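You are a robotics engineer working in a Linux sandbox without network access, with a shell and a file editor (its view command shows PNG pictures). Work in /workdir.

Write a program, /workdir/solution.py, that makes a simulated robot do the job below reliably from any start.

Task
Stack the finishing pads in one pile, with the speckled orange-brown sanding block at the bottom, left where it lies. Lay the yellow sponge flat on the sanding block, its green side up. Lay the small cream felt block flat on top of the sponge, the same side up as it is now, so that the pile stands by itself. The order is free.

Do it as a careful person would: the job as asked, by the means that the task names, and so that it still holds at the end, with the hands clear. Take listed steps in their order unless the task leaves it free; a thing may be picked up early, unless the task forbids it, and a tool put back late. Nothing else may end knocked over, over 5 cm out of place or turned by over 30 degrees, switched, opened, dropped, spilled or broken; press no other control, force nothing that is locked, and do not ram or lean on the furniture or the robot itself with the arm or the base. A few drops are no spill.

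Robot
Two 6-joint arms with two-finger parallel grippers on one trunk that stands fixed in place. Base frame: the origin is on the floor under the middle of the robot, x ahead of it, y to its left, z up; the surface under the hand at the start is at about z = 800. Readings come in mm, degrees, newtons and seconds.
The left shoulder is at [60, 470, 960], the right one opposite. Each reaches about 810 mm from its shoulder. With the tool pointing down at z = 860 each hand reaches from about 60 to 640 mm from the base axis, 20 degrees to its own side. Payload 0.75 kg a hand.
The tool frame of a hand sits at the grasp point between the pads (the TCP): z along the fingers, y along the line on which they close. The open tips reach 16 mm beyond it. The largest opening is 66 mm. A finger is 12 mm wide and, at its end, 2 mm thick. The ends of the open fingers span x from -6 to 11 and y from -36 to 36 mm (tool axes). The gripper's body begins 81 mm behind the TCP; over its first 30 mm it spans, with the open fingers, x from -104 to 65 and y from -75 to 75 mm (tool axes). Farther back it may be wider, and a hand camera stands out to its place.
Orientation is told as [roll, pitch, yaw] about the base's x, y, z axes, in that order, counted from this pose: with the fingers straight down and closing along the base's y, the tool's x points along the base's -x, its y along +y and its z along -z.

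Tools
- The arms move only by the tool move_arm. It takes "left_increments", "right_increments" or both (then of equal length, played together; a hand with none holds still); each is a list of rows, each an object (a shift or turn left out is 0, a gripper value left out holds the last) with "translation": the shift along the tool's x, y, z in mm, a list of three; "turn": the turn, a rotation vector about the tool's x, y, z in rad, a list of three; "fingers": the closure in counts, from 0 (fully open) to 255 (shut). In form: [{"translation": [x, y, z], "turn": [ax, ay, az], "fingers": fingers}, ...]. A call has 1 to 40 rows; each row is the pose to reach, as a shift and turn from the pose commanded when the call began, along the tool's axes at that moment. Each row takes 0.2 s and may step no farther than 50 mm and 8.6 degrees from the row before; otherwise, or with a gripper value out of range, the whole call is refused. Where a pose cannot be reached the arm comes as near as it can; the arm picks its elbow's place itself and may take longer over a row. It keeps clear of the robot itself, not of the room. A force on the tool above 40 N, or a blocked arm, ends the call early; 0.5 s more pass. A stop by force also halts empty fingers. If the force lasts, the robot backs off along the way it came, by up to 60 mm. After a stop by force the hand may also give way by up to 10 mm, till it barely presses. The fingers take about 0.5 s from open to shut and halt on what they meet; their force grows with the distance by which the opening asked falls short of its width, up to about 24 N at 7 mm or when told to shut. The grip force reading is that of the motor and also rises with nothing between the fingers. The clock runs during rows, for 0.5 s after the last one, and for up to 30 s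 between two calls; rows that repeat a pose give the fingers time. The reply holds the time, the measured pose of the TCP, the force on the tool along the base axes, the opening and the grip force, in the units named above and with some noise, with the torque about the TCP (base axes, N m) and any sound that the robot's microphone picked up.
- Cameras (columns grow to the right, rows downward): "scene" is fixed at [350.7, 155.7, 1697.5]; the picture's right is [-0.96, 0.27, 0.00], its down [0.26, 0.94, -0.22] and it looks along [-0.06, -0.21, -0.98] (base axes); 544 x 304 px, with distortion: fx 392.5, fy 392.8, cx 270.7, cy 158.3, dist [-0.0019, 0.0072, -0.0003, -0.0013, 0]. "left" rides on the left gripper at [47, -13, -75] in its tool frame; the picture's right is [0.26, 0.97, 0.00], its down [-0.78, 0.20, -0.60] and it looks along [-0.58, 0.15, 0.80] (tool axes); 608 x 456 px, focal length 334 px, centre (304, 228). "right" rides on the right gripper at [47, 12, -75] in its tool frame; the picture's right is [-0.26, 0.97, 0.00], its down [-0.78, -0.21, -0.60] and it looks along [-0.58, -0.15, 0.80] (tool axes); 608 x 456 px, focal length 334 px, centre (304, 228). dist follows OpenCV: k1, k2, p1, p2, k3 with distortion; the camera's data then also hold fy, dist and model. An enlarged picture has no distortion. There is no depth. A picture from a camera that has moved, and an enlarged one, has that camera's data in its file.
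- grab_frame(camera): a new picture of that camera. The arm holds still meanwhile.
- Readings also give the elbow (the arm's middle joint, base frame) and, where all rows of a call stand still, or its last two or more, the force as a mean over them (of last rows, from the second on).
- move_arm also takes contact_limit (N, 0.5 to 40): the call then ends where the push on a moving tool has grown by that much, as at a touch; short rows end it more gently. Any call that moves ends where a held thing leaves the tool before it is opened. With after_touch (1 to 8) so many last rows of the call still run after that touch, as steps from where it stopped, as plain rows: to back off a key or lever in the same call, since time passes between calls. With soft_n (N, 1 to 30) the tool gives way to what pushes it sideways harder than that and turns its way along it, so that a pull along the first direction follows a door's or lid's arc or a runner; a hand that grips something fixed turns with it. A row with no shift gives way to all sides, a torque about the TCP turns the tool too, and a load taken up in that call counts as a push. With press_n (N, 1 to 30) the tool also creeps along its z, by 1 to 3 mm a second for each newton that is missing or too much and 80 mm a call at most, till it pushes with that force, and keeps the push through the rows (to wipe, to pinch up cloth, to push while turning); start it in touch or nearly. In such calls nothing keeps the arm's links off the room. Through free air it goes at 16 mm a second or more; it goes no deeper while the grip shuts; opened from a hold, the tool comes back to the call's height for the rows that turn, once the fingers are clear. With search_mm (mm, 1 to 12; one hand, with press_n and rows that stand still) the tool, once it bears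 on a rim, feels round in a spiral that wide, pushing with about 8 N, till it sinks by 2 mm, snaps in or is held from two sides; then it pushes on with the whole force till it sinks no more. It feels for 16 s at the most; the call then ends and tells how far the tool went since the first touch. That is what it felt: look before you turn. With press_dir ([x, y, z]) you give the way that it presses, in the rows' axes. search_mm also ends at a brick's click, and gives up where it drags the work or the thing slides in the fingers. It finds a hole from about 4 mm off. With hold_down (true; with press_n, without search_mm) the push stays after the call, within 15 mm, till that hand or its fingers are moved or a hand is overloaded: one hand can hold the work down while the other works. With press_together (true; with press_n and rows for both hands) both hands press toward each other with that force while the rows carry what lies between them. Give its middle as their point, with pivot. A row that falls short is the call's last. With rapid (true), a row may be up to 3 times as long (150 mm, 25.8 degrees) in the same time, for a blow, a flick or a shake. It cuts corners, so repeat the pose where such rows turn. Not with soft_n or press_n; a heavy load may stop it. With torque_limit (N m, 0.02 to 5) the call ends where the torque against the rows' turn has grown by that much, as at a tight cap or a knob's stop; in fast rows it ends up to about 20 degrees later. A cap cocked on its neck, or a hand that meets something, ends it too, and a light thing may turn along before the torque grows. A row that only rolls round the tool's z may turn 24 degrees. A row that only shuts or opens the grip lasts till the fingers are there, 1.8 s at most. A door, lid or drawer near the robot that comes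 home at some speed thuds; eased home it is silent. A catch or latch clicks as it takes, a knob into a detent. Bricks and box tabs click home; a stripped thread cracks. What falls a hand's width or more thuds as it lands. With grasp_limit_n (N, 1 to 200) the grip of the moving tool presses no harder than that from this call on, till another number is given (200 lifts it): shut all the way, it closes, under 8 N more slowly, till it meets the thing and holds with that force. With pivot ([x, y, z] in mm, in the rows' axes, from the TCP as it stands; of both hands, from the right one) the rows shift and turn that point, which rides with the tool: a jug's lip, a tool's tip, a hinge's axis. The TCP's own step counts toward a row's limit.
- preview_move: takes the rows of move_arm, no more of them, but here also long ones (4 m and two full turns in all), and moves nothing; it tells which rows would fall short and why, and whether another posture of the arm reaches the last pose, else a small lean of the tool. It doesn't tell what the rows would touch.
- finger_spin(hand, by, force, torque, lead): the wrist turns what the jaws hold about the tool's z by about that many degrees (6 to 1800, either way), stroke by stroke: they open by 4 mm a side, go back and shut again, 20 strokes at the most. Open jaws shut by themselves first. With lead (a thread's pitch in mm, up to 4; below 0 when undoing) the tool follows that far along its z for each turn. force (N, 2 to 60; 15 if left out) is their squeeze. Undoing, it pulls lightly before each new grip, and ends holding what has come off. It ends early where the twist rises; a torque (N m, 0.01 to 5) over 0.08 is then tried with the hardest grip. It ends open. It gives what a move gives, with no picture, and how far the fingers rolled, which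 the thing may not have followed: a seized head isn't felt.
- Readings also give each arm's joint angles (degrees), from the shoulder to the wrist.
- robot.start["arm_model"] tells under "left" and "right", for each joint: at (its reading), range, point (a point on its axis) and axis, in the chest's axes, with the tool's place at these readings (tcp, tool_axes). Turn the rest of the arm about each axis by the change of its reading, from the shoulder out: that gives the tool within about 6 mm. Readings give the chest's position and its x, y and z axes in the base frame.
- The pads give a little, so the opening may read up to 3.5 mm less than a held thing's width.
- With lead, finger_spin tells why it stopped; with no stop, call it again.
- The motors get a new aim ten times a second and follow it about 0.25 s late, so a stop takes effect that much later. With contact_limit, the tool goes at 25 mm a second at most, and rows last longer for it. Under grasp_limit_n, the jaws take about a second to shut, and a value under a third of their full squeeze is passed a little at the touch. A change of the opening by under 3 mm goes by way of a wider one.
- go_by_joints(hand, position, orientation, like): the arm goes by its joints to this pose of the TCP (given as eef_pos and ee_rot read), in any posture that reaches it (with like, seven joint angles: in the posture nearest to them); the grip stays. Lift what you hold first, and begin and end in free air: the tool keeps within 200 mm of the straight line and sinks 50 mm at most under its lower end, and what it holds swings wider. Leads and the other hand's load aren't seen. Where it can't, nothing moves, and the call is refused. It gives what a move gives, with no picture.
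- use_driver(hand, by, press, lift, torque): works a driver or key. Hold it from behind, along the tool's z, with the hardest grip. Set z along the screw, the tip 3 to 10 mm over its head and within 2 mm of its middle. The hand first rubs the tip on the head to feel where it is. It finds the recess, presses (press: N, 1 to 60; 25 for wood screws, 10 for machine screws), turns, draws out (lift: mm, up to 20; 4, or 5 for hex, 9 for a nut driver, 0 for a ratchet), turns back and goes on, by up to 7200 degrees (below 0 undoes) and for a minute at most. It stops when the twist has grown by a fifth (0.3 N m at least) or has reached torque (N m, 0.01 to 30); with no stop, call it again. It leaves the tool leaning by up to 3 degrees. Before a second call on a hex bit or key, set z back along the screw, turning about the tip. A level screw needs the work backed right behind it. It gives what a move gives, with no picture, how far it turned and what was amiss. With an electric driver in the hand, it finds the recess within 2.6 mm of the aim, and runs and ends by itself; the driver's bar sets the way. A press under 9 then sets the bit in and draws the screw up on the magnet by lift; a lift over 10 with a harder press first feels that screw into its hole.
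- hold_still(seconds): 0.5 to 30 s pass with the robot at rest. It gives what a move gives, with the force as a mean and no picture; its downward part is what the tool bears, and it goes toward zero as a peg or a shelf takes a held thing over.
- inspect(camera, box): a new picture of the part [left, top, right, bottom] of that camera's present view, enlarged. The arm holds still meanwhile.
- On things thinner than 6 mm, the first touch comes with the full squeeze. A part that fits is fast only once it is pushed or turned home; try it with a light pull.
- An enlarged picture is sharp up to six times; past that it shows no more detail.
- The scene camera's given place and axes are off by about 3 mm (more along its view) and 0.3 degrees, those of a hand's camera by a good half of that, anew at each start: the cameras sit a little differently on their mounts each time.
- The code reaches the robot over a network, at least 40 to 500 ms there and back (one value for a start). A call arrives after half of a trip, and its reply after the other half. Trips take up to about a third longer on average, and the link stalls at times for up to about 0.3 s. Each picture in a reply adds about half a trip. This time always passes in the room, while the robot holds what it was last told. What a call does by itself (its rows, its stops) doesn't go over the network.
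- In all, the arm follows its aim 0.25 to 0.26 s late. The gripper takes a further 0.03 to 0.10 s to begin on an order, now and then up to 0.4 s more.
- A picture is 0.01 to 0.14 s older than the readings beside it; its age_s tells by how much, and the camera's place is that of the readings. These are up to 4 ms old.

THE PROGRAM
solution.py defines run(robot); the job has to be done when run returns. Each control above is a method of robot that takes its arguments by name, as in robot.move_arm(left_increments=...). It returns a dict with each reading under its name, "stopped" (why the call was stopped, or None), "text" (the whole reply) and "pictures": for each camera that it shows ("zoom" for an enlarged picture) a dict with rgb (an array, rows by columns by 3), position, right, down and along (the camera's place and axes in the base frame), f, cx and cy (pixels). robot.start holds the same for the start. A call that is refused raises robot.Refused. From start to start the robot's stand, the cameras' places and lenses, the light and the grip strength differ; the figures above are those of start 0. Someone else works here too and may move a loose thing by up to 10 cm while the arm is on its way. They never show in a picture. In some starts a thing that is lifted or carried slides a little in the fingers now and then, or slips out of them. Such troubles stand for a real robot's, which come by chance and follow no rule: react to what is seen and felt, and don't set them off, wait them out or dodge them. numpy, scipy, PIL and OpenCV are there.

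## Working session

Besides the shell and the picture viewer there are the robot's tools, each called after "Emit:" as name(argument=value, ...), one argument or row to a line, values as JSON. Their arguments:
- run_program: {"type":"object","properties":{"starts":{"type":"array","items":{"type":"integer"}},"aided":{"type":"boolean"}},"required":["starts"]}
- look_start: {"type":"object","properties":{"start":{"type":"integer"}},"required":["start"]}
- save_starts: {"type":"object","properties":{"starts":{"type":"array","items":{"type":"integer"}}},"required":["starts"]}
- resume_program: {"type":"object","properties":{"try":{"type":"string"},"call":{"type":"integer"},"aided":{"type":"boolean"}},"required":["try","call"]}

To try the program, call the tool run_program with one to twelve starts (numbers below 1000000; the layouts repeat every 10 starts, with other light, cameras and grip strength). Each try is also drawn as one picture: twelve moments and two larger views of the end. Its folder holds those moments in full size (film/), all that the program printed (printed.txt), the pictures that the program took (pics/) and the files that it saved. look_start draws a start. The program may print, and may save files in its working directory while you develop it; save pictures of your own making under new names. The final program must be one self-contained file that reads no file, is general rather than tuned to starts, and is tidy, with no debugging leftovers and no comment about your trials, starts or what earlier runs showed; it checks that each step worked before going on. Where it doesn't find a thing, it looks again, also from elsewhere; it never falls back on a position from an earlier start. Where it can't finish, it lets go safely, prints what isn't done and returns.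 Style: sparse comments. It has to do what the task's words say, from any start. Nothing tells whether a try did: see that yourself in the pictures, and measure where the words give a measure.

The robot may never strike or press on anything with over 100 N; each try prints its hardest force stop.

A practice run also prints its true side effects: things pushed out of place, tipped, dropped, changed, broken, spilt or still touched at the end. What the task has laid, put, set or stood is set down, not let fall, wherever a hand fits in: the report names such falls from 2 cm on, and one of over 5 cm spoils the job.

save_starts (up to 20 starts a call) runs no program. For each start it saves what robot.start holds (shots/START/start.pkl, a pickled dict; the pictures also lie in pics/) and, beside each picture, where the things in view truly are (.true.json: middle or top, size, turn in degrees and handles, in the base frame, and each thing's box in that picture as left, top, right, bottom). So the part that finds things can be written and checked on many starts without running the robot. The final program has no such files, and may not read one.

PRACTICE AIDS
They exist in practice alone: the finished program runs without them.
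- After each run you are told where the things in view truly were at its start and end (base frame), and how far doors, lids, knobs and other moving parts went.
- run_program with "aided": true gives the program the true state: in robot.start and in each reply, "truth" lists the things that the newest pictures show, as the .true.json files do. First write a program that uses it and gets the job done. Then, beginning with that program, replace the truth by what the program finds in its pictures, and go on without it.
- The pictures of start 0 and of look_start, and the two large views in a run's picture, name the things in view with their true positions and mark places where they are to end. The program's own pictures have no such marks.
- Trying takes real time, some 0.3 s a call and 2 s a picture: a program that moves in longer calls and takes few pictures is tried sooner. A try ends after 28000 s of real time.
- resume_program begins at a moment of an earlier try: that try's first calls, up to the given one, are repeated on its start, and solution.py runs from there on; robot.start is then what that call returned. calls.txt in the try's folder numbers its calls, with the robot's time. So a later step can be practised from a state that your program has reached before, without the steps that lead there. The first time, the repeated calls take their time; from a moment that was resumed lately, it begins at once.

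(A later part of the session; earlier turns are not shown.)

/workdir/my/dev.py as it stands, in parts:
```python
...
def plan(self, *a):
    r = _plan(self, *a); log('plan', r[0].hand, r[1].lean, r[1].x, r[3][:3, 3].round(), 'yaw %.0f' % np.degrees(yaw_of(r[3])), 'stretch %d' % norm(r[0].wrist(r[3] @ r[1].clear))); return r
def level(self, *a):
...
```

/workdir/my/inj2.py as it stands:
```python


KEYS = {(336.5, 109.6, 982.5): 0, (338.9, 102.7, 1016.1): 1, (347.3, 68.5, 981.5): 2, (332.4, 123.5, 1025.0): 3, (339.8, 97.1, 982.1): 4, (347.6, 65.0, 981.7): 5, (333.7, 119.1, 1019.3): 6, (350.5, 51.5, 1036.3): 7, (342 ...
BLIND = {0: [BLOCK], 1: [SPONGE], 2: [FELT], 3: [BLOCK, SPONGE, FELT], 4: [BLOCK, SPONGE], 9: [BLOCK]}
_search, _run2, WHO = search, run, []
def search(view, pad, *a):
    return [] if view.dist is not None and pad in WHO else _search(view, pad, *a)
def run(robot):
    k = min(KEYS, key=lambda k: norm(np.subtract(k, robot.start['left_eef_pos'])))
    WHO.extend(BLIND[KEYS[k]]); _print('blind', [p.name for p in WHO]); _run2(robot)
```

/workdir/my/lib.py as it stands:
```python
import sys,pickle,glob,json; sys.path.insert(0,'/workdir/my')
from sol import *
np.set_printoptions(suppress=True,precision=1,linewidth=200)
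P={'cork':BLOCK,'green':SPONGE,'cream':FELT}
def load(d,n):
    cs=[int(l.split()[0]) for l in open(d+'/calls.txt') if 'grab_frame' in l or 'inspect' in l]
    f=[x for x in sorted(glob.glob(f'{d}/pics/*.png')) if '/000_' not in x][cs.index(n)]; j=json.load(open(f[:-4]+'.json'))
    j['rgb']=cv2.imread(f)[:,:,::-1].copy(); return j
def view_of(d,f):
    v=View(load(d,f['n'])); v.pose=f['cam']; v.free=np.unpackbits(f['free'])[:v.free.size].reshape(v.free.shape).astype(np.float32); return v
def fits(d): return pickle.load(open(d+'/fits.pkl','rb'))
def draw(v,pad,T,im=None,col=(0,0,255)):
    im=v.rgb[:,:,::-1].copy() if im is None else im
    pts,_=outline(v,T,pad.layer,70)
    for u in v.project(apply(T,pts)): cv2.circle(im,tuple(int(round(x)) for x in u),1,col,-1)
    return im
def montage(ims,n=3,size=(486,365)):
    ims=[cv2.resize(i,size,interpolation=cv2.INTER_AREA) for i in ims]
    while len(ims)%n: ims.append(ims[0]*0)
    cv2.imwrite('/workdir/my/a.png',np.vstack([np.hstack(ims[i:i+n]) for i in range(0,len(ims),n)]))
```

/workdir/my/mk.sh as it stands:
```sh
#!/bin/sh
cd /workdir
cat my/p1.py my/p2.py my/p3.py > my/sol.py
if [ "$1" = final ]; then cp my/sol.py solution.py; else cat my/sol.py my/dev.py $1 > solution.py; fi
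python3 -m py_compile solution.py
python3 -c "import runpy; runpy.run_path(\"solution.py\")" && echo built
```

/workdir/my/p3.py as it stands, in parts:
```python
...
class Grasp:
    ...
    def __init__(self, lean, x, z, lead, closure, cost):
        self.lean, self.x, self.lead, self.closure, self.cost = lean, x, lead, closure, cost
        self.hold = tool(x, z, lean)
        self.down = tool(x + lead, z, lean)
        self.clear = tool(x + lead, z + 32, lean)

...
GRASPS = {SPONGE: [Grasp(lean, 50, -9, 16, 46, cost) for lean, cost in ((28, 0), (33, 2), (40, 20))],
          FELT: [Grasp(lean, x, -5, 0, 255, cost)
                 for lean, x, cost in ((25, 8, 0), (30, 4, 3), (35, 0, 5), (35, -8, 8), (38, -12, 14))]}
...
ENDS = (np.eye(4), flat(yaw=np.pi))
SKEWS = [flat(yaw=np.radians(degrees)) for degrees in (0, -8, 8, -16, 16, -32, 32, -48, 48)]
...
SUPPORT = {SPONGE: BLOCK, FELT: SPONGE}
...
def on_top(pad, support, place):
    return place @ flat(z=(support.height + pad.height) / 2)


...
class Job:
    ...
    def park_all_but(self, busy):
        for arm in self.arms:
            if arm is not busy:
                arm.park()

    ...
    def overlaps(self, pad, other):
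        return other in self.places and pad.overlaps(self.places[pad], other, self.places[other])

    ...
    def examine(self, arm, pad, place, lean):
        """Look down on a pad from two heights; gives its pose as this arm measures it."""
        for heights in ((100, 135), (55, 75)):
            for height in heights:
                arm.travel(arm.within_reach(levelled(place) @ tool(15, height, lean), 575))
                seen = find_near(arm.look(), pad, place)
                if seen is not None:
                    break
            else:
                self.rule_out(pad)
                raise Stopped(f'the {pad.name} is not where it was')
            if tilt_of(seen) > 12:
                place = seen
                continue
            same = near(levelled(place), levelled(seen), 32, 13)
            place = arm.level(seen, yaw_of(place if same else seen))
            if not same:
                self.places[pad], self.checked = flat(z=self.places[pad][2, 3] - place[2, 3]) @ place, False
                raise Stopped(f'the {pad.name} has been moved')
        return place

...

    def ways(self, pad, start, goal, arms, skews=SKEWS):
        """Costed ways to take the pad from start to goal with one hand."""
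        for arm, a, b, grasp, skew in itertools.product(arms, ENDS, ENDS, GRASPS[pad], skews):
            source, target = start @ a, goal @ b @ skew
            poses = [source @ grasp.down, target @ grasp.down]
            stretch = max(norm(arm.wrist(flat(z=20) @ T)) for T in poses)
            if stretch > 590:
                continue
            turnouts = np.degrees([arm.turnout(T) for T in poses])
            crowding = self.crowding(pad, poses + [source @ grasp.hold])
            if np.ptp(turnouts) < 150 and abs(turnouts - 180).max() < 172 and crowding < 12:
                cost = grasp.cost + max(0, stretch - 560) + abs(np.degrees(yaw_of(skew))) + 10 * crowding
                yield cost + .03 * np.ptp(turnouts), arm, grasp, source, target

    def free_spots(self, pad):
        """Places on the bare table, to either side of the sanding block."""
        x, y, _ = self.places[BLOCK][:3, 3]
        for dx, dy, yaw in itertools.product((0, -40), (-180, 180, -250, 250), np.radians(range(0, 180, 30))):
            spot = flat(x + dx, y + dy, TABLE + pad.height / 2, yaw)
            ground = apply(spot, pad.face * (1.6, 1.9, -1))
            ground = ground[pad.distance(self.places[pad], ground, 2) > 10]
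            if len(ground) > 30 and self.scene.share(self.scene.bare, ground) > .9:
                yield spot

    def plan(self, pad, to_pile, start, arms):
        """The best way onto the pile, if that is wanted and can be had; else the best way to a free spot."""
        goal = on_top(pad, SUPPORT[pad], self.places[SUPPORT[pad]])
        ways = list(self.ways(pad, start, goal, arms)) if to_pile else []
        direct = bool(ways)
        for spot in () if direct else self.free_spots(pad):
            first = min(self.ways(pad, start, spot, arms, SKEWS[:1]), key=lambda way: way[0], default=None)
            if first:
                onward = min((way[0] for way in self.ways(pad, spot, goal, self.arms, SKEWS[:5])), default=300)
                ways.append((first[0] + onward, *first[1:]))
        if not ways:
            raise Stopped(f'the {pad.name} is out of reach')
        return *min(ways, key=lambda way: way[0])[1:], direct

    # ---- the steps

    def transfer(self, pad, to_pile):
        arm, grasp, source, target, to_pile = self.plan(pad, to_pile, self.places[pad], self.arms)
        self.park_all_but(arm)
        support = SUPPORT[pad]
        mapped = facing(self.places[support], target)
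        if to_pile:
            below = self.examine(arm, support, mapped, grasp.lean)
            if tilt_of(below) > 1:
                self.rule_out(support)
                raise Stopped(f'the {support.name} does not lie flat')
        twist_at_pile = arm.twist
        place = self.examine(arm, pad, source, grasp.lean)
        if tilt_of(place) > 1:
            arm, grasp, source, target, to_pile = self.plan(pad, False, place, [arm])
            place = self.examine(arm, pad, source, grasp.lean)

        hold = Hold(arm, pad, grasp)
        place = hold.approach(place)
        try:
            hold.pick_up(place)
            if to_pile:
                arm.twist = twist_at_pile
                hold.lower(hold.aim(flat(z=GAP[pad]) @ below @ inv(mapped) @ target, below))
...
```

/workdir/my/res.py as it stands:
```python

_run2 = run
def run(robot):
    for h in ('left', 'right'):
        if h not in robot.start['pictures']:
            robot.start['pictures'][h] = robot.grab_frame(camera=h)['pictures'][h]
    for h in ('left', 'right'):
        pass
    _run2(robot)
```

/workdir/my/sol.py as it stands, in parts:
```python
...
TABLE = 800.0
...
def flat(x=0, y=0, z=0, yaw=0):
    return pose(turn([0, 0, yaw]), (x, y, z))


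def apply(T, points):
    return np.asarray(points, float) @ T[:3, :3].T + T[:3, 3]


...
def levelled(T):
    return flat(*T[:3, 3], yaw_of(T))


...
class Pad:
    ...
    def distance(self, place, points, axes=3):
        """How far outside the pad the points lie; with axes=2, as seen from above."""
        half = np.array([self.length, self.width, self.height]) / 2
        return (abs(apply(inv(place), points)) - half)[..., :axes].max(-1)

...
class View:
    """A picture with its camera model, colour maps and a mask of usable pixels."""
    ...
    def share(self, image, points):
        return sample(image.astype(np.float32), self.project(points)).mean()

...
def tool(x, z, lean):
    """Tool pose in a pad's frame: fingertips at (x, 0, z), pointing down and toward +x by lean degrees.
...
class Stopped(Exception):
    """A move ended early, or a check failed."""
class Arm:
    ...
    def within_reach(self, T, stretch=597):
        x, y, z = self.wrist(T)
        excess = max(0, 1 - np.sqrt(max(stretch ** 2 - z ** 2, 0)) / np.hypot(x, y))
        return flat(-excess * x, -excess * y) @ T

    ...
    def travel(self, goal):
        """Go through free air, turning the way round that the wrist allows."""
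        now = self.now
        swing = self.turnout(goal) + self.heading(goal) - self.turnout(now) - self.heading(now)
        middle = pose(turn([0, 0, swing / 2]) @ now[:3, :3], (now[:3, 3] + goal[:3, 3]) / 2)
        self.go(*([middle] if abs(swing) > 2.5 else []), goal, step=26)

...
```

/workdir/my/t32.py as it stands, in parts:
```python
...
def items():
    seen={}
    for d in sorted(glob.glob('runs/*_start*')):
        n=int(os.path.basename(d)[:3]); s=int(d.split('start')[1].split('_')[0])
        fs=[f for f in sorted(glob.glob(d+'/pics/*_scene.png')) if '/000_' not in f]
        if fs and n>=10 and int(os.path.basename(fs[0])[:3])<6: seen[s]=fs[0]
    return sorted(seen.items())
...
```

```bash
cd /workdir; grep -vE "search +cream m0" runs/037_start552377/out.txt | cut -c1-170 | head -40
```

```text
  1 106.1 search   cream m1.00 s1.00 c1.00 at [485. 132. 811.] d [-1.8 -1.1 -0. ] [-0.   0.  -0.2] err [-0. -0. -0.]
  1 106.1 search   green m0.73 s1.00 c0.93 at [465.  26. 816.] d [-2.9  0.5 -0. ] [-0.  -0.   5.2] err [ -7.   1. -21.]
  1 106.1 search   cork  m1.00 s0.76 c1.00 at [484. -49. 815.] d [-0.8 -0.1  0. ] [-0.   0.  -0.6] err [-0.  1.  0.]
  1 106.1 plan right 40 50 [ 484. -299.  816.] yaw 60 stretch 405
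  3 114.5 find_near green m1.00 s1.00 c1.00 at [468.  22. 827.] d [-4.6 -0.1 -8.2] [-1.4 32.5  5. ] err [ -4.  -3. -10.]
  5 116.2 find_near green m1.00 s1.00 c1.00 at [467.  24. 829.] d [0.8 1.3 2.6] [-0.1  0.4  0.4] err [-5. -1. -8.]
  5 116.2 SAY Trying again: the sponge is out of reach.
  8 122.8 search   cream m1.00 s1.00 c1.00 at [485. 132. 811.] d [-1.8 -1.1 -0. ] [-0.   0.  -0.2] err [-0. -0. -0.]
  8 122.8 search   cork  m1.00 s0.76 c1.00 at [484. -49. 815.] d [-0.8 -0.   0. ] [-0.   0.  -0.7] err [-0.  1.  0.]
  8 122.8 plan right 40 50 [ 484. -299.  816.] yaw 60 stretch 405
 10 130.8 find_near green m1.00 s1.00 c1.00 at [468.  22. 827.] d [-4.4  0.1 -8.2] [-1.5 32.5  4.9] err [ -4.  -3. -10.]
 12 132.5 find_near green m1.00 s1.00 c1.00 at [467.  24. 829.] d [0.5 1.3 2.6] [-0.   0.4  0.4] err [-5. -1. -8.]
 12 132.5 SAY Trying again: the sponge is out of reach.
 15 139.0 search   cream m1.00 s1.00 c1.00 at [485. 132. 811.] d [-1.8 -1.1 -0. ] [-0.   0.  -0.2] err [-0. -0. -0.]
 15 139.0 search   cork  m0.99 s0.76 c1.00 at [484. -49. 815.] d [-0.8 -0.1  0. ] [-0.   0.  -0.6] err [-0.  1.  0.]
 15 139.0 plan right 40 50 [ 484. -299.  816.] yaw 60 stretch 405
 17 147.0 find_near green m1.00 s1.00 c1.00 at [468.  22. 827.] d [-4.6  0.1 -8.2] [-1.5 32.5  4.9] err [ -4.  -3. -10.]
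 19 148.7 find_near green m1.00 s1.00 c1.00 at [467.  24. 829.] d [0.8 1.3 2.7] [-0.   0.4  0.4] err [-5. -1. -8.]
 19 148.7 SAY Trying again: the sponge is out of reach.
 22 155.2 search   cream m1.00 s1.00 c1.00 at [485. 132. 811.] d [-1.8 -1.1 -0. ] [-0.   0.  -0.2] err [-0. -0. -0.]
 22 155.2 search   cork  m1.00 s0.76 c1.00 at [484. -49. 815.] d [-0.8 -0.1  0. ] [-0.   0.  -0.7] err [-0.  1.  0.]
 22 155.2 plan right 40 50 [ 484. -299.  816.] yaw 60 stretch 405
 24 163.4 find_near green m1.00 s1.00 c1.00 at [468.  22. 827.] d [-4.7 -0.  -8.2] [-1.4 32.5  4.9] err [ -4.  -3. -10.]
 26 165.1 find_near green m1.00 s1.00 c1.00 at [467.  24. 829.] d [0.9 1.5 2.6] [-0.2  0.4  0.4] err [-5. -1. -8.]
 26 165.1 SAY Trying again: the sponge is out of reach.
 29 171.7 search   cream m1.00 s1.00 c1.00 at [485. 132. 811.] d [-1.8 -1.1 -0. ] [-0.   0.  -0.2] err [-0. -0. -0.]
 29 171.7 search   cork  m0.99 s0.76 c1.00 at [484. -49. 815.] d [-0.8 -0.1  0. ] [-0.   0.  -0.6] err [-0.  1.  0.]
 29 171.7 plan right 40 50 [ 484. -299.  816.] yaw 60 stretch 405
 31 179.8 find_near green m1.00 s1.00 c1.00 at [468.  22. 827.] d [-4.6  0.1 -8.4] [-1.5 32.5  4.9] err [ -4.  -3. -10.]
 33 181.5 find_near green m1.00 s1.00 c1.00 at [467.  24. 829.] d [0.8 1.1 2.8] [-0.   0.4  0.4] err [-5. -1. -8.]
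 34 183.7    miss right park [ 0.1 -0.2  2.4] [-0.   0.1  0. ] stretch 566
 35 188.1 SAY Not done: the sponge is not known to lie on the sanding block.
 35 188.1 SAY Not done: the felt block is not known to lie on the sponge.
```

```bash
cd /workdir; python3 - <<'E'
s=open('my/p3.py').read()
s=s.replace("def ways(self, pad, start, goal, arms, skews=SKEWS):","def ways(self, pad, start, goal, skews=SKEWS):")
s=s.replace("itertools.product(arms, ENDS, ENDS, GRASPS[pad], skews)","itertools.product(self.arms, ENDS, ENDS, GRASPS[pad], skews)")
s=s.replace("def plan(self, pad, to_pile, start, arms):","def plan(self, pad, to_pile, start):")
s=s.replace("list(self.ways(pad, start, goal, arms))","list(self.ways(pad, start, goal))")
s=s.replace("self.ways(pad, start, spot, arms, SKEWS[:1])","self.ways(pad, start, spot, SKEWS[:1])")
s=s.replace("self.ways(pad, spot, goal, self.arms, SKEWS[:5])","self.ways(pad, spot, goal, SKEWS[:5])")
s=s.replace("self.plan(pad, to_pile, self.places[pad], self.arms)","self.plan(pad, to_pile, self.places[pad])")
s=s.replace('''self.plan(pad, False, place, [arm])
''','''self.plan(pad, False, place)
            self.park_all_but(arm)
''')
open('my/p3.py','w').write(s)
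E
grep -n "arms" my/p3.py my/inj.py my/inj2.py; my/mk.sh my/res.py
```

```text
my/p3.py:145:        self.arms = [Arm(robot, 'left'), Arm(robot, 'right')]
my/p3.py:152:        for arm in self.arms:
my/p3.py:228:            arm = self.arms[y < 0]
my/p3.py:262:        for arm in sorted(self.arms, key=lambda arm: arm is not first):
my/p3.py:296:        for arm, a, b, grasp, skew in itertools.product(self.arms, ENDS, ENDS, GRASPS[pad], skews):
my/p3.py:386:                    self.check_pile(self.arms[int(self.places[SPONGE][1, 3] < 0)])
my/inj.py:28:        for arm in self.arms: arm.park()
my/inj.py:33:        FAULT[0] = None; log('INJECT short'); arm = self.arms[pad is SPONGE]
built
```

Emit:
resume_program(
  try="031_start552377",
  call=60,
  aided=true,
)

```text
start 552377: the program ran to its end; ended at 274 s after 83 calls; force stops 0; side effects: sponge doesn't lie flat; picture: runs/038_start552377/film.png
truly, at the start (base frame, mm): sponge middle [485.0, -230.0, 816.0]; sanding block middle [485.0, -50.0, 815.0], turned -90.0 degrees; hard felt polishing block middle [485.0, 130.0, 811.0], turned -90.0 degrees; pine scrap middle [640.0, -330.0, 809.0], turned -20.0 degrees
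truly, at the end (base frame, mm): sponge middle [472.0, 25.0, 837.0]; sanding block middle [484.0, -50.0, 815.0], turned -90.0 degrees; hard felt polishing block middle [485.0, 132.0, 811.0], turned -90.0 degrees; battery pack middle [575.0, -456.0, 826.0], turned -90.0 degrees; pine scrap middle [640.0, -330.0, 809.0], turned -20.0 degrees
truly, parts that move: right long clamp screw handle turns from -3024 (shut) to 1080 (open) degrees: -0 at the start, -0 to -0 on the way, -0 at the end; right long clamp clutch tab turns from 0 (shut) to 9 (open) degrees: -0 at the start, -0 to -0 on the way, -0 at the end; right long clamp sliding jaw slides from 68 (shut) to 1000 (open) mm: 871.4 at the start, 871.4 to 871.4 on the way, 871.4 at the end
Trying again: the sponge is not under the fingers.
Trying again: the sponge is not under the fingers.
Trying again: the sponge is not under the fingers.
Trying again: the sponge is not under the fingers.
Not done: the sponge is not known to lie on the sanding block.
Not done: the felt block is not known to lie on the sponge.
```

```bash
cd /workdir; grep -vE "search +cream m0" runs/038_start552377/out.txt | cut -c1-170 | head -22; cat > my/t45.py <<'E'
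import sys; sys.path.insert(0,'/workdir/my')
from lib import *
d=sys.argv[1]; ns=[int(x) for x in sys.argv[2:]]
ims=[]
for n in ns:
    F=[f for f in fits(d) if f['n']==n]
    f=max(F,key=lambda f:f['q'][0]); v=View(load(d,n+2)); v.pose=f['cam']
    im=draw(v,P[f['pad']],f['guess'],col=(255,0,0)); draw(v,P[f['pad']],f['pose'],im); cv2.putText(im,str(n),(10,25),0,.8,(0,255,255),2); ims.append(im)
montage(ims)
E
head -12 runs/038_start552377/calls.txt; ls runs/038_start552377/pics | head -20
```

```text
  1 106.1 search   cream m1.00 s1.00 c1.00 at [485. 132. 811.] d [-1.8 -1.1 -0. ] [-0.   0.  -0.2] err [-0. -0. -0.]
  1 106.1 search   green m0.73 s1.00 c0.93 at [465.  26. 816.] d [-2.9  0.5 -0. ] [-0.  -0.   5.2] err [ -7.   1. -21.]
  1 106.1 search   cork  m1.00 s0.76 c1.00 at [484. -49. 815.] d [-0.8 -0.1  0. ] [-0.   0.  -0.6] err [-0.  1.  0.]
  1 106.1 plan right 40 50 [ 484. -299.  816.] yaw 60 stretch 405
  3 114.9 find_near green m1.00 s1.00 c1.00 at [468.  22. 827.] d [-4.5 -0.1 -8.2] [-1.5 32.5  5. ] err [ -4.  -3. -10.]
  5 116.6 find_near green m1.00 s1.00 c1.00 at [467.  24. 829.] d [0.7 1.3 2.5] [-0.1  0.4  0.4] err [-5. -1. -8.]
  5 116.6 plan left 28 50 [484. 201. 816.] yaw -90 stretch 489
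  6 118.8    miss right park [ 1.9 -0.8  0.3] [-0.4 -0.  -0.1] stretch 565
  9 127.3 find_near green m1.00 s1.00 c1.00 at [472.  13. 837.] d [14.   5.2  1.2] [3.1 0.2 1.3] err [  0. -12.   0.]
 11 129.1 find_near green m1.00 s1.00 c1.00 at [471.  14. 838.] d [-0.6 -1.7  1.1] [ 0.1 -0.1 -0.1] err [ -1. -11.   1.]
 12 131.8    miss left approach [ 0.4  2.  -0.5] [-0.   0.1  0. ] stretch 504
 13 131.8 approach green m0.57 s0.74 c0.88 at [469.  15. 839.] d [ 0.1 -1.4  1.4] [-0.1  1.   1.3] err [ -3. -10.   2.]
 15 134.0 approach green m0.46 s0.51 c0.98 at [467.  15. 840.] d [ 0.  -1.6  0.7] [-0.   0.5 -0.5] err [ -5. -10.   3.]
 15 134.0 SAY Trying again: the sponge is not under the fingers.
 18 140.8 search   cream m1.00 s1.00 c1.00 at [485. 132. 811.] d [-1.8 -1.1 -0. ] [-0.   0.  -0.2] err [-0. -0. -0.]
 18 140.8 search   cork  m0.99 s0.76 c1.00 at [484. -49. 815.] d [-0.8 -0.1  0. ] [-0.   0.  -0.7] err [-0.  1.  0.]
 18 140.8 plan right 40 50 [ 484. -299.  816.] yaw 60 stretch 405
 20 149.0 find_near green m1.00 s1.00 c1.00 at [468.  22. 827.] d [-4.5  0.  -8.3] [-1.5 32.5  4.9] err [ -4.  -3. -10.]
 22 150.7 find_near green m1.00 s1.00 c1.00 at [467.  24. 828.] d [0.7 1.1 2.6] [0.  0.4 0.4] err [-5. -1. -9.]
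 22 150.7 plan left 28 50 [484. 201. 816.] yaw -90 stretch 489
 26 161.6 find_near green m0.99 s1.00 c1.00 at [472.  13. 837.] d [14.4  4.8  1.2] [3.1 0.2 1.2] err [  0. -12.   0.]
 28 163.2 find_near green m1.00 s1.00 c1.00 at [470.  14. 838.] d [-1.  -1.7  1.3] [ 0.1 -0.1  0. ] err [ -2. -11.   1.]
1 4.9 s move_arm
2 9.7 s move_arm
3 9.8 s grab_frame
4 17.4 s move_arm
5 17.5 s grab_frame
6 19.1 s move_arm
7 19.2 s grab_frame
8 22.0 s move_arm
9 22.1 s grab_frame
10 23.9 s move_arm
11 24.0 s grab_frame
12 26.8 s move_arm
077_left.json
077_left.png
078_right.json
078_right.png
079_scene.json
079_scene.png
082_right.json
082_right.png
084_right.json
084_right.png
089_left.json
089_left.png
091_left.json
091_left.png
094_left.json
094_left.png
096_left.json
096_left.png
100_scene.json
100_scene.png
```

```bash
cd /workdir; cat > my/t45.py <<'E'
import sys; sys.path.insert(0,'/workdir/my')
from lib import *
d='/workdir/runs/038_start552377'
ims=[]
for n,p in ((11,'091_left'),(13,'094_left'),(15,'096_left')):
    F=[f for f in fits(d) if f['n']==n]
    j=json.load(open(f'{d}/pics/{p}.json')); j['rgb']=cv2.imread(f'{d}/pics/{p}.png')[:,:,::-1].copy()
    f=max(F,key=lambda f:f['q'][0]); v=View(j); v.pose=f['cam']
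    im=draw(v,P[f['pad']],f['guess'],col=(255,0,0)); draw(v,P[f['pad']],f['pose'],im); cv2.putText(im,str(n),(10,25),0,.8,(0,255,255),2); ims.append(im)
montage(ims)
E
python3 my/t45.py
```

```text
(no output)
```

View /workdir/my/a.png

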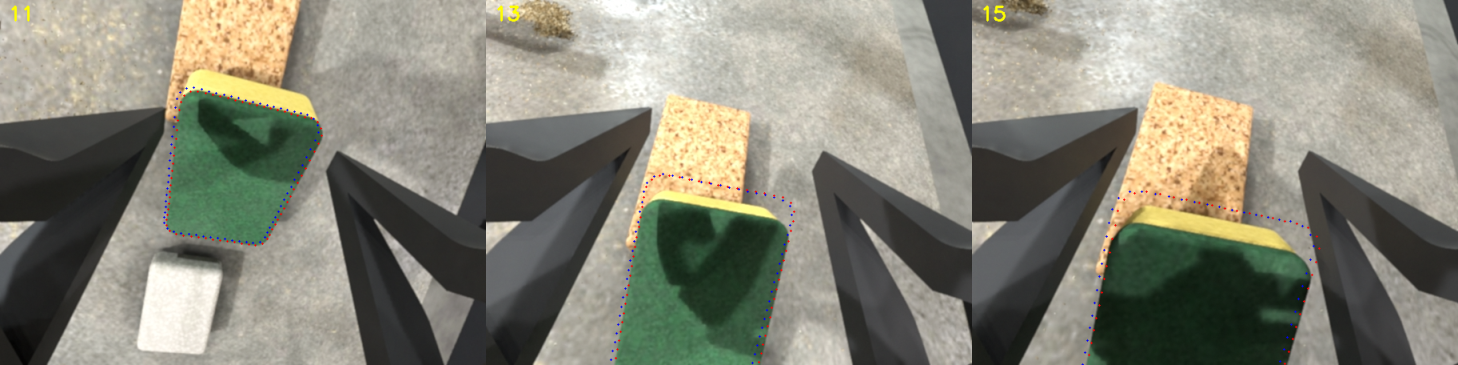

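```bash
cd /workdir; python3 - <<'E'
s=open('my/p3.py').read()
s=s.replace('''        for heights in ((100, 135), (55, 75)):
            for height in heights:
                arm.travel(arm.within_reach(levelled(place) @ tool(15, height, lean), 575))
''','''        slope = inv(levelled(place)) @ place
        for heights in ((100, 135), (55, 75)):
            for height in heights:
                arm.travel(arm.within_reach(levelled(place) @ slope @ tool(15, height, lean), 575))
''')
open('my/p3.py','w').write(s)
E
my/mk.sh my/res.py; cat my/inj.py my/inj2.py
```

```text
built


# ---- fault injection (development only)
KEYS = {(336.5, 109.6, 982.5): 0, (338.9, 102.7, 1016.1): 1, (347.3, 68.5, 981.5): 2, (332.4, 123.5, 1025.0): 3, (339.8, 97.1, 982.1): 4, (347.6, 65.0, 981.7): 5, (333.7, 119.1, 1019.3): 6, (350.5, 51.5, 1036.3): 7, (342.8, 88.4, 1004.1): 8, (281.8, 68.7, 1058.1): 9, (272.6, 99.4, 1063.5): 10, (345.3, 77.3, 981.7): 11, (345.2, 76.4, 981.8): 12, (341.0, 96.5, 1007.5): 13, (277.7, 84.5, 1071.0): 14, (352.0, 36.2, 980.9): 15, (346.4, 74.6, 1013.4): 16, (281.2, 71.4, 1059.2): 17, (283.2, 62.3, 1072.4): 18, (330.5, 128.2, 1030.9): 19}

PLAN = {0: ('drop', SPONGE, .86), 1: ('drop', SPONGE, .62), 2: ('drop', FELT, .5), 3: ('move', FELT, (0, 95, 0)), 4: ('move', FELT, (-30, 40, 80)),
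        5: ('move', SPONGE, (40, -60, 40)), 6: ('short', SPONGE, 0), 7: ('drop', FELT, .72), 8: ('stop', FELT, 0), 9: ('drop', SPONGE, .5),
        10: ('drop', FELT, .85), 11: ('move', SPONGE, (-50, 40, -50)), 12: ('aim', SPONGE, 0), 13: ('move', FELT, (90, -30, -45)), 14: ('move', SPONGE, (60, 0, 90)),
        15: ('drop', FELT, .25), 16: ('drop', SPONGE, .72), 17: ('aim', FELT, 0), 18: ('drop', FELT, .62), 19: ('drop', SPONGE, .3)}
_aim, _transfer, _run2, _lower, _pick = Hold.aim, Job.transfer, run, Hold.lower, Hold.pick_up
FAULT = [None]
def aim(self, target, below):
    f = FAULT[0]; arm, pad = self.arm, self.pad
    if f and f[0] == 'drop' and f[1] is pad:
        FAULT[0] = None; here = self.pose; p = here[:3, 3] + f[2] * (target - here)[:3, 3]
        self.carry(flat(*p, yaw_of(here)), target[2, 3] + 12); log('INJECT drop'); arm.grip(0)
        if pad is SPONGE: self.move(self.pose @ flat(14), step=8)
        arm.grip(GRASPS[pad][0].closure); raise Stopped('injected drop')
    if f and f[0] == 'aim' and f[1] is pad:
        FAULT[0] = None; log('INJECT aim'); below = flat(40, 20) @ below; target = flat(40, 20) @ target
    return _aim(self, target, below)
def transfer(self, pad, to_pile):
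    f = FAULT[0]
    if f and f[0] == 'move' and f[1] is pad:
        FAULT[0] = None; old = self.places[pad]; spot = flat(f[2][0], f[2][1]) @ old @ flat(yaw=np.radians(f[2][2]))
        self.free_spots = lambda pad: [spot]
        _transfer(self, pad, False); del self.free_spots; log('INJECT moved')
        for arm in self.arms: arm.park()
        self.places[pad] = old
    if f and f[0] == 'map':
        FAULT[0] = None; log('INJECT map'); self.places[f[1]] = flat(*f[2][:2]) @ self.places[f[1]]
    if f and f[0] == 'short' and f[1] is pad:
        FAULT[0] = None; log('INJECT short'); arm = self.arms[pad is SPONGE]
        far = flat(700, 0, 100) @ arm.command; aims = between(arm.command, far, 40, 5)
        arm.send([{'translation': (inv(arm.command) @ T)[:3, 3].tolist()} for T in aims], aims[-1])
    _transfer(self, pad, to_pile)
def lower(self, target):
    f = FAULT[0]
    if f and f[0] == 'hit' and f[1] is self.pad:
        FAULT[0] = None; log('INJECT hit'); target = flat(z=-11) @ target
    return _lower(self, target)
def pick(self, place):
    _pick(self, place); f = FAULT[0]
    if f and f[0] == 'stop' and f[1] is self.pad:
        FAULT[0] = None; log('INJECT stop'); arm = self.arm; aims = between(arm.command, flat(z=-50) @ arm.command, 3, 5)
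        move = SPY.move_arm; SPY.move_arm = lambda **kw: move(contact_limit=6, **kw)
        try: arm.send([{'translation': (inv(arm.command) @ T)[:3, 3].tolist()} for T in aims], aims[-1])
        finally: del SPY.move_arm
Hold.aim, Job.transfer, Hold.lower, Hold.pick_up = aim, transfer, lower, pick
def run(robot):
    k = min(KEYS, key=lambda k: norm(np.subtract(k, robot.start['left_eef_pos'])))
    FAULT[0] = PLAN[KEYS[k]]; _print('fault', FAULT[0][0], FAULT[0][1].name, FAULT[0][2]); _run2(robot)


KEYS = {(336.5, 109.6, 982.5): 0, (338.9, 102.7, 1016.1): 1, (347.3, 68.5, 981.5): 2, (332.4, 123.5, 1025.0): 3, (339.8, 97.1, 982.1): 4, (347.6, 65.0, 981.7): 5, (333.7, 119.1, 1019.3): 6, (350.5, 51.5, 1036.3): 7, (342.8, 88.4, 1004.1): 8, (281.8, 68.7, 1058.1): 9, (272.6, 99.4, 1063.5): 10, (345.3, 77.3, 981.7): 11, (345.2, 76.4, 981.8): 12, (341.0, 96.5, 1007.5): 13, (277.7, 84.5, 1071.0): 14, (352.0, 36.2, 980.9): 15, (346.4, 74.6, 1013.4): 16, (281.2, 71.4, 1059.2): 17, (283.2, 62.3, 1072.4): 18, (330.5, 128.2, 1030.9): 19}
BLIND = {0: [BLOCK], 1: [SPONGE], 2: [FELT], 3: [BLOCK, SPONGE, FELT], 4: [BLOCK, SPONGE], 9: [BLOCK]}
_search, _run2, WHO = search, run, []
def search(view, pad, *a):
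    return [] if view.dist is not None and pad in WHO else _search(view, pad, *a)
def run(robot):
    k = min(KEYS, key=lambda k: norm(np.subtract(k, robot.start['left_eef_pos'])))
    WHO.extend(BLIND[KEYS[k]]); _print('blind', [p.name for p in WHO]); _run2(robot)
```

Emit:
resume_program(
  try="031_start552377",
  call=60,
  aided=true,
)

```text
start 552377: the program ran to its end; ended at 304 s after 97 calls; force stops 1, the hardest at 40 N; side effects: none; picture: runs/039_start552377/film.png
truly, at the start (base frame, mm): sponge middle [485.0, -230.0, 816.0]; sanding block middle [485.0, -50.0, 815.0], turned -90.0 degrees; hard felt polishing block middle [485.0, 130.0, 811.0], turned -90.0 degrees; pine scrap middle [640.0, -330.0, 809.0], turned -20.0 degrees
truly, at the end (base frame, mm): sponge middle [482.0, 209.0, 816.0]; sanding block middle [484.0, -50.0, 815.0], turned -90.0 degrees; hard felt polishing block middle [447.0, 140.0, 811.0], turned -5.0 degrees; battery pack middle [575.0, -456.0, 826.0], turned -90.0 degrees; pine scrap middle [640.0, -330.0, 809.0], turned -20.0 degrees
truly, parts that move: right long clamp screw handle turns from -3024 (shut) to 1080 (open) degrees: -0 at the start, -0 to -0 on the way, -0 at the end; right long clamp clutch tab turns from 0 (shut) to 9 (open) degrees: -0 at the start, -0 to -0 on the way, -0 at the end; right long clamp sliding jaw slides from 68 (shut) to 1000 (open) mm: 871.4 at the start, 871.4 to 871.4 on the way, 871.4 at the end; left long clamp screw handle turns from -3888 (shut) to 216 (open) degrees: 0 at the start, 0 to 0 on the way, 0 at the end; left long clamp clutch tab turns from 0 (shut) to 9 (open) degrees: -0 at the start, -0 to -0 on the way, -0 at the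 end; left long clamp sliding jaw slides from 68 (shut) to 1000 (open) mm: 876.5 at the start, 876.5 to 876.5 on the way, 876.5 at the end; left long clamp swivel pad slides from -27 (shut) to 2 (open) mm: 0 at the start, 0 to 0 on the way, 0 at the end
Trying again: the sponge is out of reach.
Trying again: the sponge is out of reach.
Trying again: the sponge is out of reach.
Trying again: the sponge is out of reach.
Not done: the sponge is not known to lie on the sanding block.
Not done: the felt block is not known to lie on the sponge.
```

```bash
cd /workdir; grep -E "plan|SAY|truth|PILE|STOP|miss|search" runs/039_start552377/out.txt | grep -vE "search +cream m0" | cut -c1-170 | head -50
```

```text
  1 106.1 search   cream m1.00 s1.00 c1.00 at [485. 132. 811.] d [-1.8 -1.1 -0. ] [-0.   0.  -0.2] err [-0. -0. -0.]
  1 106.1 search   green m0.73 s1.00 c0.93 at [465.  26. 816.] d [-2.9  0.5 -0. ] [-0.  -0.   5.2] err [ -7.   1. -21.]
  1 106.1 search   cork  m1.00 s0.76 c1.00 at [484. -49. 815.] d [-0.8 -0.1  0. ] [-0.   0.  -0.6] err [-0.  1.  0.]
  1 106.1 plan right 40 50 [ 484. -299.  816.] yaw 60 stretch 405
  5 116.9 plan left 28 50 [484. 201. 816.] yaw -90 stretch 489
  6 119.1    miss right park [ 1.5 -0.4  1.5] [-0.1  0.1  0. ] stretch 567
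 12 132.0    miss left approach [-0.9  1.9 -2.7] [ 0.2 -0.2 -0.2] stretch 505
 14 134.1    miss left approach [-0.8  1.1 -1.6] [-0.  -0.3  0.3] stretch 513
 25 151.4       truth sponge [473.0, 25.0, 857.0]   [870, 845, 845, 870]
 27 156.3       truth sponge [486.0, 203.0, 866.0]   [875, 853, 857, 853]
 27 156.3    miss left move [-0.3 -0.1  2.8] [0.1 0.  0.1] stretch 483
 28 158.7       truth sponge [487.0, 203.0, 835.0]   [844, 846, 825, 847]
 28 158.7    miss left move [ 1.3 -0.   2.6] [ 0.2  0.4 -0.1] stretch 478
 30 161.2       truth sponge [487.0, 203.0, 833.0]   [843, 841, 843, 847]
 30 161.2    miss left move [ 1.3 -1.5  2.5] [ 0.1  0.5 -0.1] stretch 477
 31 162.6       truth sponge [488.0, 206.0, 828.0]   [828, 827, 827, 828]
 32 164.7    miss left release [-1.5  0.7 -3.5] [-0.5 -0.5  0.1] stretch 485
 36 172.5 search   green m0.95 s0.79 c0.99 at [483. 206. 816.] d [-1.4  0.  -0. ] [-0.   0.   3.7] err [ -5.  -0. -12.]
 36 172.5 search   cork  m1.00 s1.00 c1.00 at [483. -48. 815.] d [0.  0.6 0. ] [-0.  -0.  -0.2] err [-1.  2.  0.]
 36 172.5 plan left 25 8 [444. 131. 811.] yaw 180 stretch 580
 40 182.7 plan left 25 8 [444. 131. 811.] yaw 180 stretch 580
 41 190.7 STOP stopped in row 29 (left hand): the force on the tool passed its limit at 40 N (the readings are from after the stop); the commanded pose is now the measure
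 50 206.4    miss left move [-1.6  1.3  1.9] [-0.   0.3  0.3] stretch 583
 51 207.8       truth hard f [487.0, 131.0, 813.0] -90.0 0 []
 53 210.7       truth sponge [489.0, 212.0, 836.0]   [826, 825, 845, 847]
 53 210.7       truth hard f [488.0, 129.0, 833.0] -90.0 1 []
 53 210.7    miss left move [ 1.3 -1.2 -1.7] [-0.3 -0.3  0.2] stretch 587
 55 216.1       truth sponge [456.0, 218.0, 816.0]   [803, 829, 817, 803]
 55 216.1       truth hard f [447.0, 141.0, 862.0] -4.0 7 []
 56 218.3       truth sponge [456.0, 220.0, 816.0]   [829, 829, 803, 828]
 56 218.3       truth hard f [446.0, 141.0, 827.0] -5.0 7 []
 58 220.2       truth sponge [456.0, 219.0, 817.0]   [830, 807, 804, 825]
 58 220.2       truth hard f [447.0, 140.0, 820.0] -5.0 6 []
 59 221.7       truth sponge [457.0, 224.0, 816.0]   [829, 829, 803, 803]
 59 221.7       truth hard f [447.0, 140.0, 811.0] -5.0 0 []
 60 222.9    miss left release [ 1.5 -1.   3. ] [ 0.2 -0.2  0.1] stretch 563
 61 225.0       truth sponge [458.0, 225.0, 816.0]   [803, 829, 817, 803]
 64 231.9 search   cream m1.00 s1.00 c1.00 at [447. 140. 811.] d [-1.4 -0.6 -0. ] [-0.  -0.  -4.5] err [ 0. -0. -0.]
 64 231.9 search   green m1.00 s1.00 c1.00 at [455. 225. 816.] d [ 0.   0.4 -0. ] [-0.   0.  -1.6] err [-3. -0. -0.]
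 64 231.9 search   cork  m1.00 s1.00 c1.00 at [483. -48. 815.] d [0.  0.6 0. ] [-0.  -0.  -0.1] err [-1.  2.  0.]
 64 231.9 plan left 28 50 [484. 201. 816.] yaw 150 stretch 520
 80 265.0       truth sponge [459.0, 219.0, 839.0]   [828, 827, 851, 851]
 80 265.0    miss left move [ 1.8 -1.9  2.7] [-0.5 -0.1 -0. ] stretch 467
 82 270.5       truth sponge [483.0, 211.0, 865.0]   [851, 857, 853, 872]
 82 270.5    miss left move [-0.7  2.3 -3.7] [-0.   0.5 -0.1] stretch 547
 83 272.8       truth sponge [484.0, 208.0, 835.0]   [822, 827, 823, 843]
 85 274.7       truth sponge [484.0, 208.0, 827.0]   [813, 819, 815, 835]
 86 276.2       truth sponge [482.0, 209.0, 816.0]   [829, 829, 829, 829]
 91 288.4 search   cream m1.00 s1.00 c1.00 at [447. 140. 811.] d [-1.5  2.9 -0. ] [-0.  -0.  -4.2] err [ 0. -0. -0.]
 91 288.4 search   green m1.00 s1.00 c1.00 at [479. 209. 816.] d [ 1.9 -1.5 -0. ] [ 0.   0.  -1.1] err [-3.  0. -0.]
```

View /workdir/runs/039_start552377/film.png

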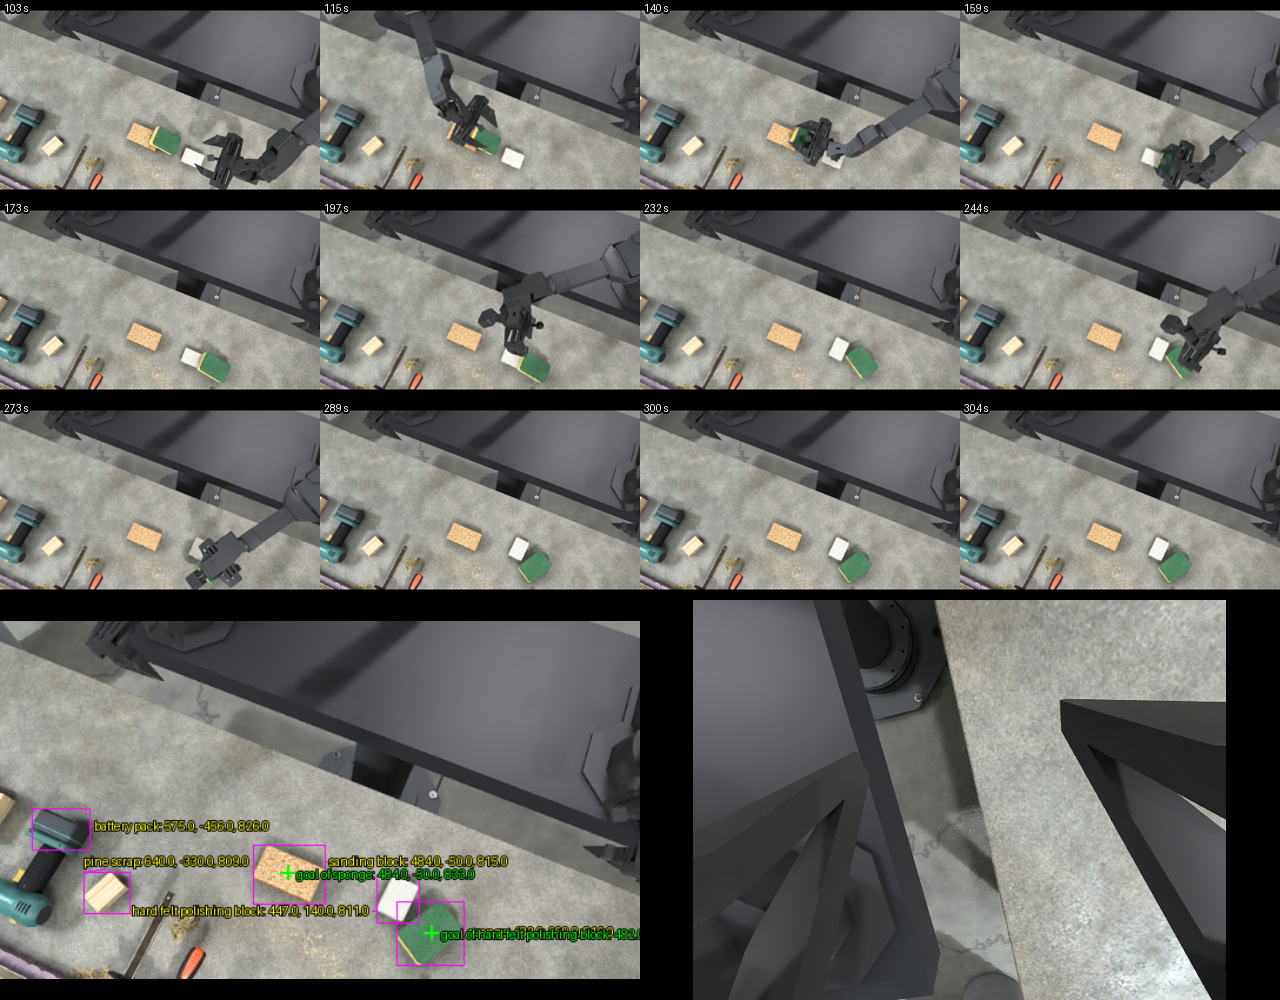

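```bash
cd /workdir; python3 - <<'E'
s=open('my/p3.py').read()
old=s[s.index("        for dx, dy, yaw in itertools.product((0, -40)"):s.index("    def plan(")]
new='''        others = [(other, T) for other, T in self.places.items() if other is not pad]
        for dx, dy, yaw in itertools.product((0, -55), (-130, 130, -190, 190, -290, 290), range(0, 180, 30)):
            spot = flat(x + dx, y + dy, TABLE + pad.height / 2, np.radians(yaw))
            ground = apply(spot, pad.face * (1.6, 1.9, -1))
            ground = ground[pad.distance(self.places[pad], ground, 2) > 10]
            if (len(ground) > 30 and self.scene.share(self.scene.bare, ground) > .9
                    and not any(pad.overlaps(spot, *other, 18) for other in others)):
                yield spot

'''
s=s.replace(old,new)
open('my/p3.py','w').write(s)
E
my/mk.sh my/res.py
```

```text
built
```

Emit:
resume_program(
  try="031_start552377",
  call=60,
  aided=true,
)

```text
start 552377: the program ran to its end; ended at 792 s after 336 calls; force stops 0; side effects: none; picture: runs/040_start552377/film.png
truly, at the start (base frame, mm): sponge middle [485.0, -230.0, 816.0]; sanding block middle [485.0, -50.0, 815.0], turned -90.0 degrees; hard felt polishing block middle [485.0, 130.0, 811.0], turned -90.0 degrees; pine scrap middle [640.0, -330.0, 809.0], turned -20.0 degrees
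truly, at the end (base frame, mm): sponge middle [432.0, 256.0, 816.0]; sanding block middle [484.0, -50.0, 815.0], turned -90.0 degrees; hard felt polishing block middle [486.0, 129.0, 811.0], turned -88.0 degrees; battery pack middle [575.0, -456.0, 826.0], turned -90.0 degrees; pine scrap middle [640.0, -330.0, 809.0], turned -20.0 degrees
truly, parts that move: right long clamp screw handle turns from -3024 (shut) to 1080 (open) degrees: -0 at the start, -0 to -0 on the way, -0 at the end; right long clamp clutch tab turns from 0 (shut) to 9 (open) degrees: -0 at the start, -0 to -0 on the way, -0 at the end; right long clamp sliding jaw slides from 68 (shut) to 1000 (open) mm: 871.4 at the start, 871.4 to 871.4 on the way, 871.4 at the end; left long clamp screw handle turns from -3888 (shut) to 216 (open) degrees: 0 at the start, 0 to 0 on the way, 0 at the end
Trying again: the sponge is not in the fingers.
Not done: the sponge is not known to lie on the sanding block.
Not done: the felt block is not known to lie on the sponge.
```

```bash
cd /workdir; grep -E "plan|SAY|STOP" runs/040_start552377/out.txt | cut -c1-140 | head -40
```

```text
  1 106.1 plan right 40 50 [ 484. -339.  816.] yaw 60 stretch 396
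  5 116.7 plan left 28 50 [429. 241. 816.] yaw -90 stretch 422
 30 161.5 plan left 28 50 [429. 241. 816.] yaw 90 stretch 458
 53 210.0 plan left 28 50 [429. 241. 816.] yaw 90 stretch 444
 79 264.1 plan left 28 50 [429. 241. 816.] yaw 90 stretch 446
102 312.2 plan left 28 50 [429. 241. 816.] yaw 90 stretch 445
119 344.2 SAY Trying again: the sponge is not in the fingers.
122 354.7 plan left 28 50 [484. 241. 816.] yaw 90 stretch 493
145 403.6 plan left 28 50 [429. 241. 816.] yaw 90 stretch 444
168 452.8 plan left 28 50 [484. 241. 816.] yaw -90 stretch 485
191 490.4 plan left 28 50 [429. 241. 816.] yaw 90 stretch 469
214 539.4 plan left 28 50 [429. 241. 816.] yaw 90 stretch 447
237 588.0 plan left 28 50 [429. 241. 816.] yaw 90 stretch 446
260 635.8 plan left 28 50 [429. 241. 816.] yaw 90 stretch 446
289 694.8 plan left 28 50 [429. 241. 816.] yaw 90 stretch 446
312 742.9 plan left 28 50 [429. 241. 816.] yaw 90 stretch 446
334 791.6 SAY Not done: the sponge is not known to lie on the sanding block.
334 791.6 SAY Not done: the felt block is not known to lie on the sponge.
```

```bash
cd /workdir; python3 - <<'E'
s=open('my/p3.py').read()
old=s[s.index("    def plan("):s.index("    # ---- the steps")]
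new='''    def plan(self, pad, to_pile, start):
        """The best way onto the pile, if need be by way of a free spot; or the best way off it."""
        goal = on_top(pad, SUPPORT[pad], self.places[SUPPORT[pad]])
        ways = list(self.ways(pad, start, goal)) if to_pile else []
        direct = bool(ways)
        for spot in () if direct else self.free_spots(pad):
            first = min(self.ways(pad, start, spot, SKEWS[:1]), key=lambda way: way[0], default=None)
            onward = [way[0] for way in self.ways(pad, spot, goal, SKEWS[:5])] if first else []
            if onward or (first and not to_pile):
                ways.append((first[0] + min(onward, default=300), *first[1:]))
        if not ways:
            raise Stopped(f'the {pad.name} is out of reach')
        return *min(ways, key=lambda way: way[0])[1:], direct

'''
s=s.replace(old,new)
s=s.replace("self.lean, self.x, self.lead, self.closure, self.cost = lean, x, lead, closure, cost","self.lean, self.lead, self.closure, self.cost = lean, lead, closure, cost")
open('my/p3.py','w').write(s)
s=open('my/dev.py').read()
s=s.replace("r[1].lean, r[1].x,","r[1].lean, r[1].cost,")
open('my/dev.py','w').write(s)
E
my/mk.sh my/inj.py
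```

```text
built
```

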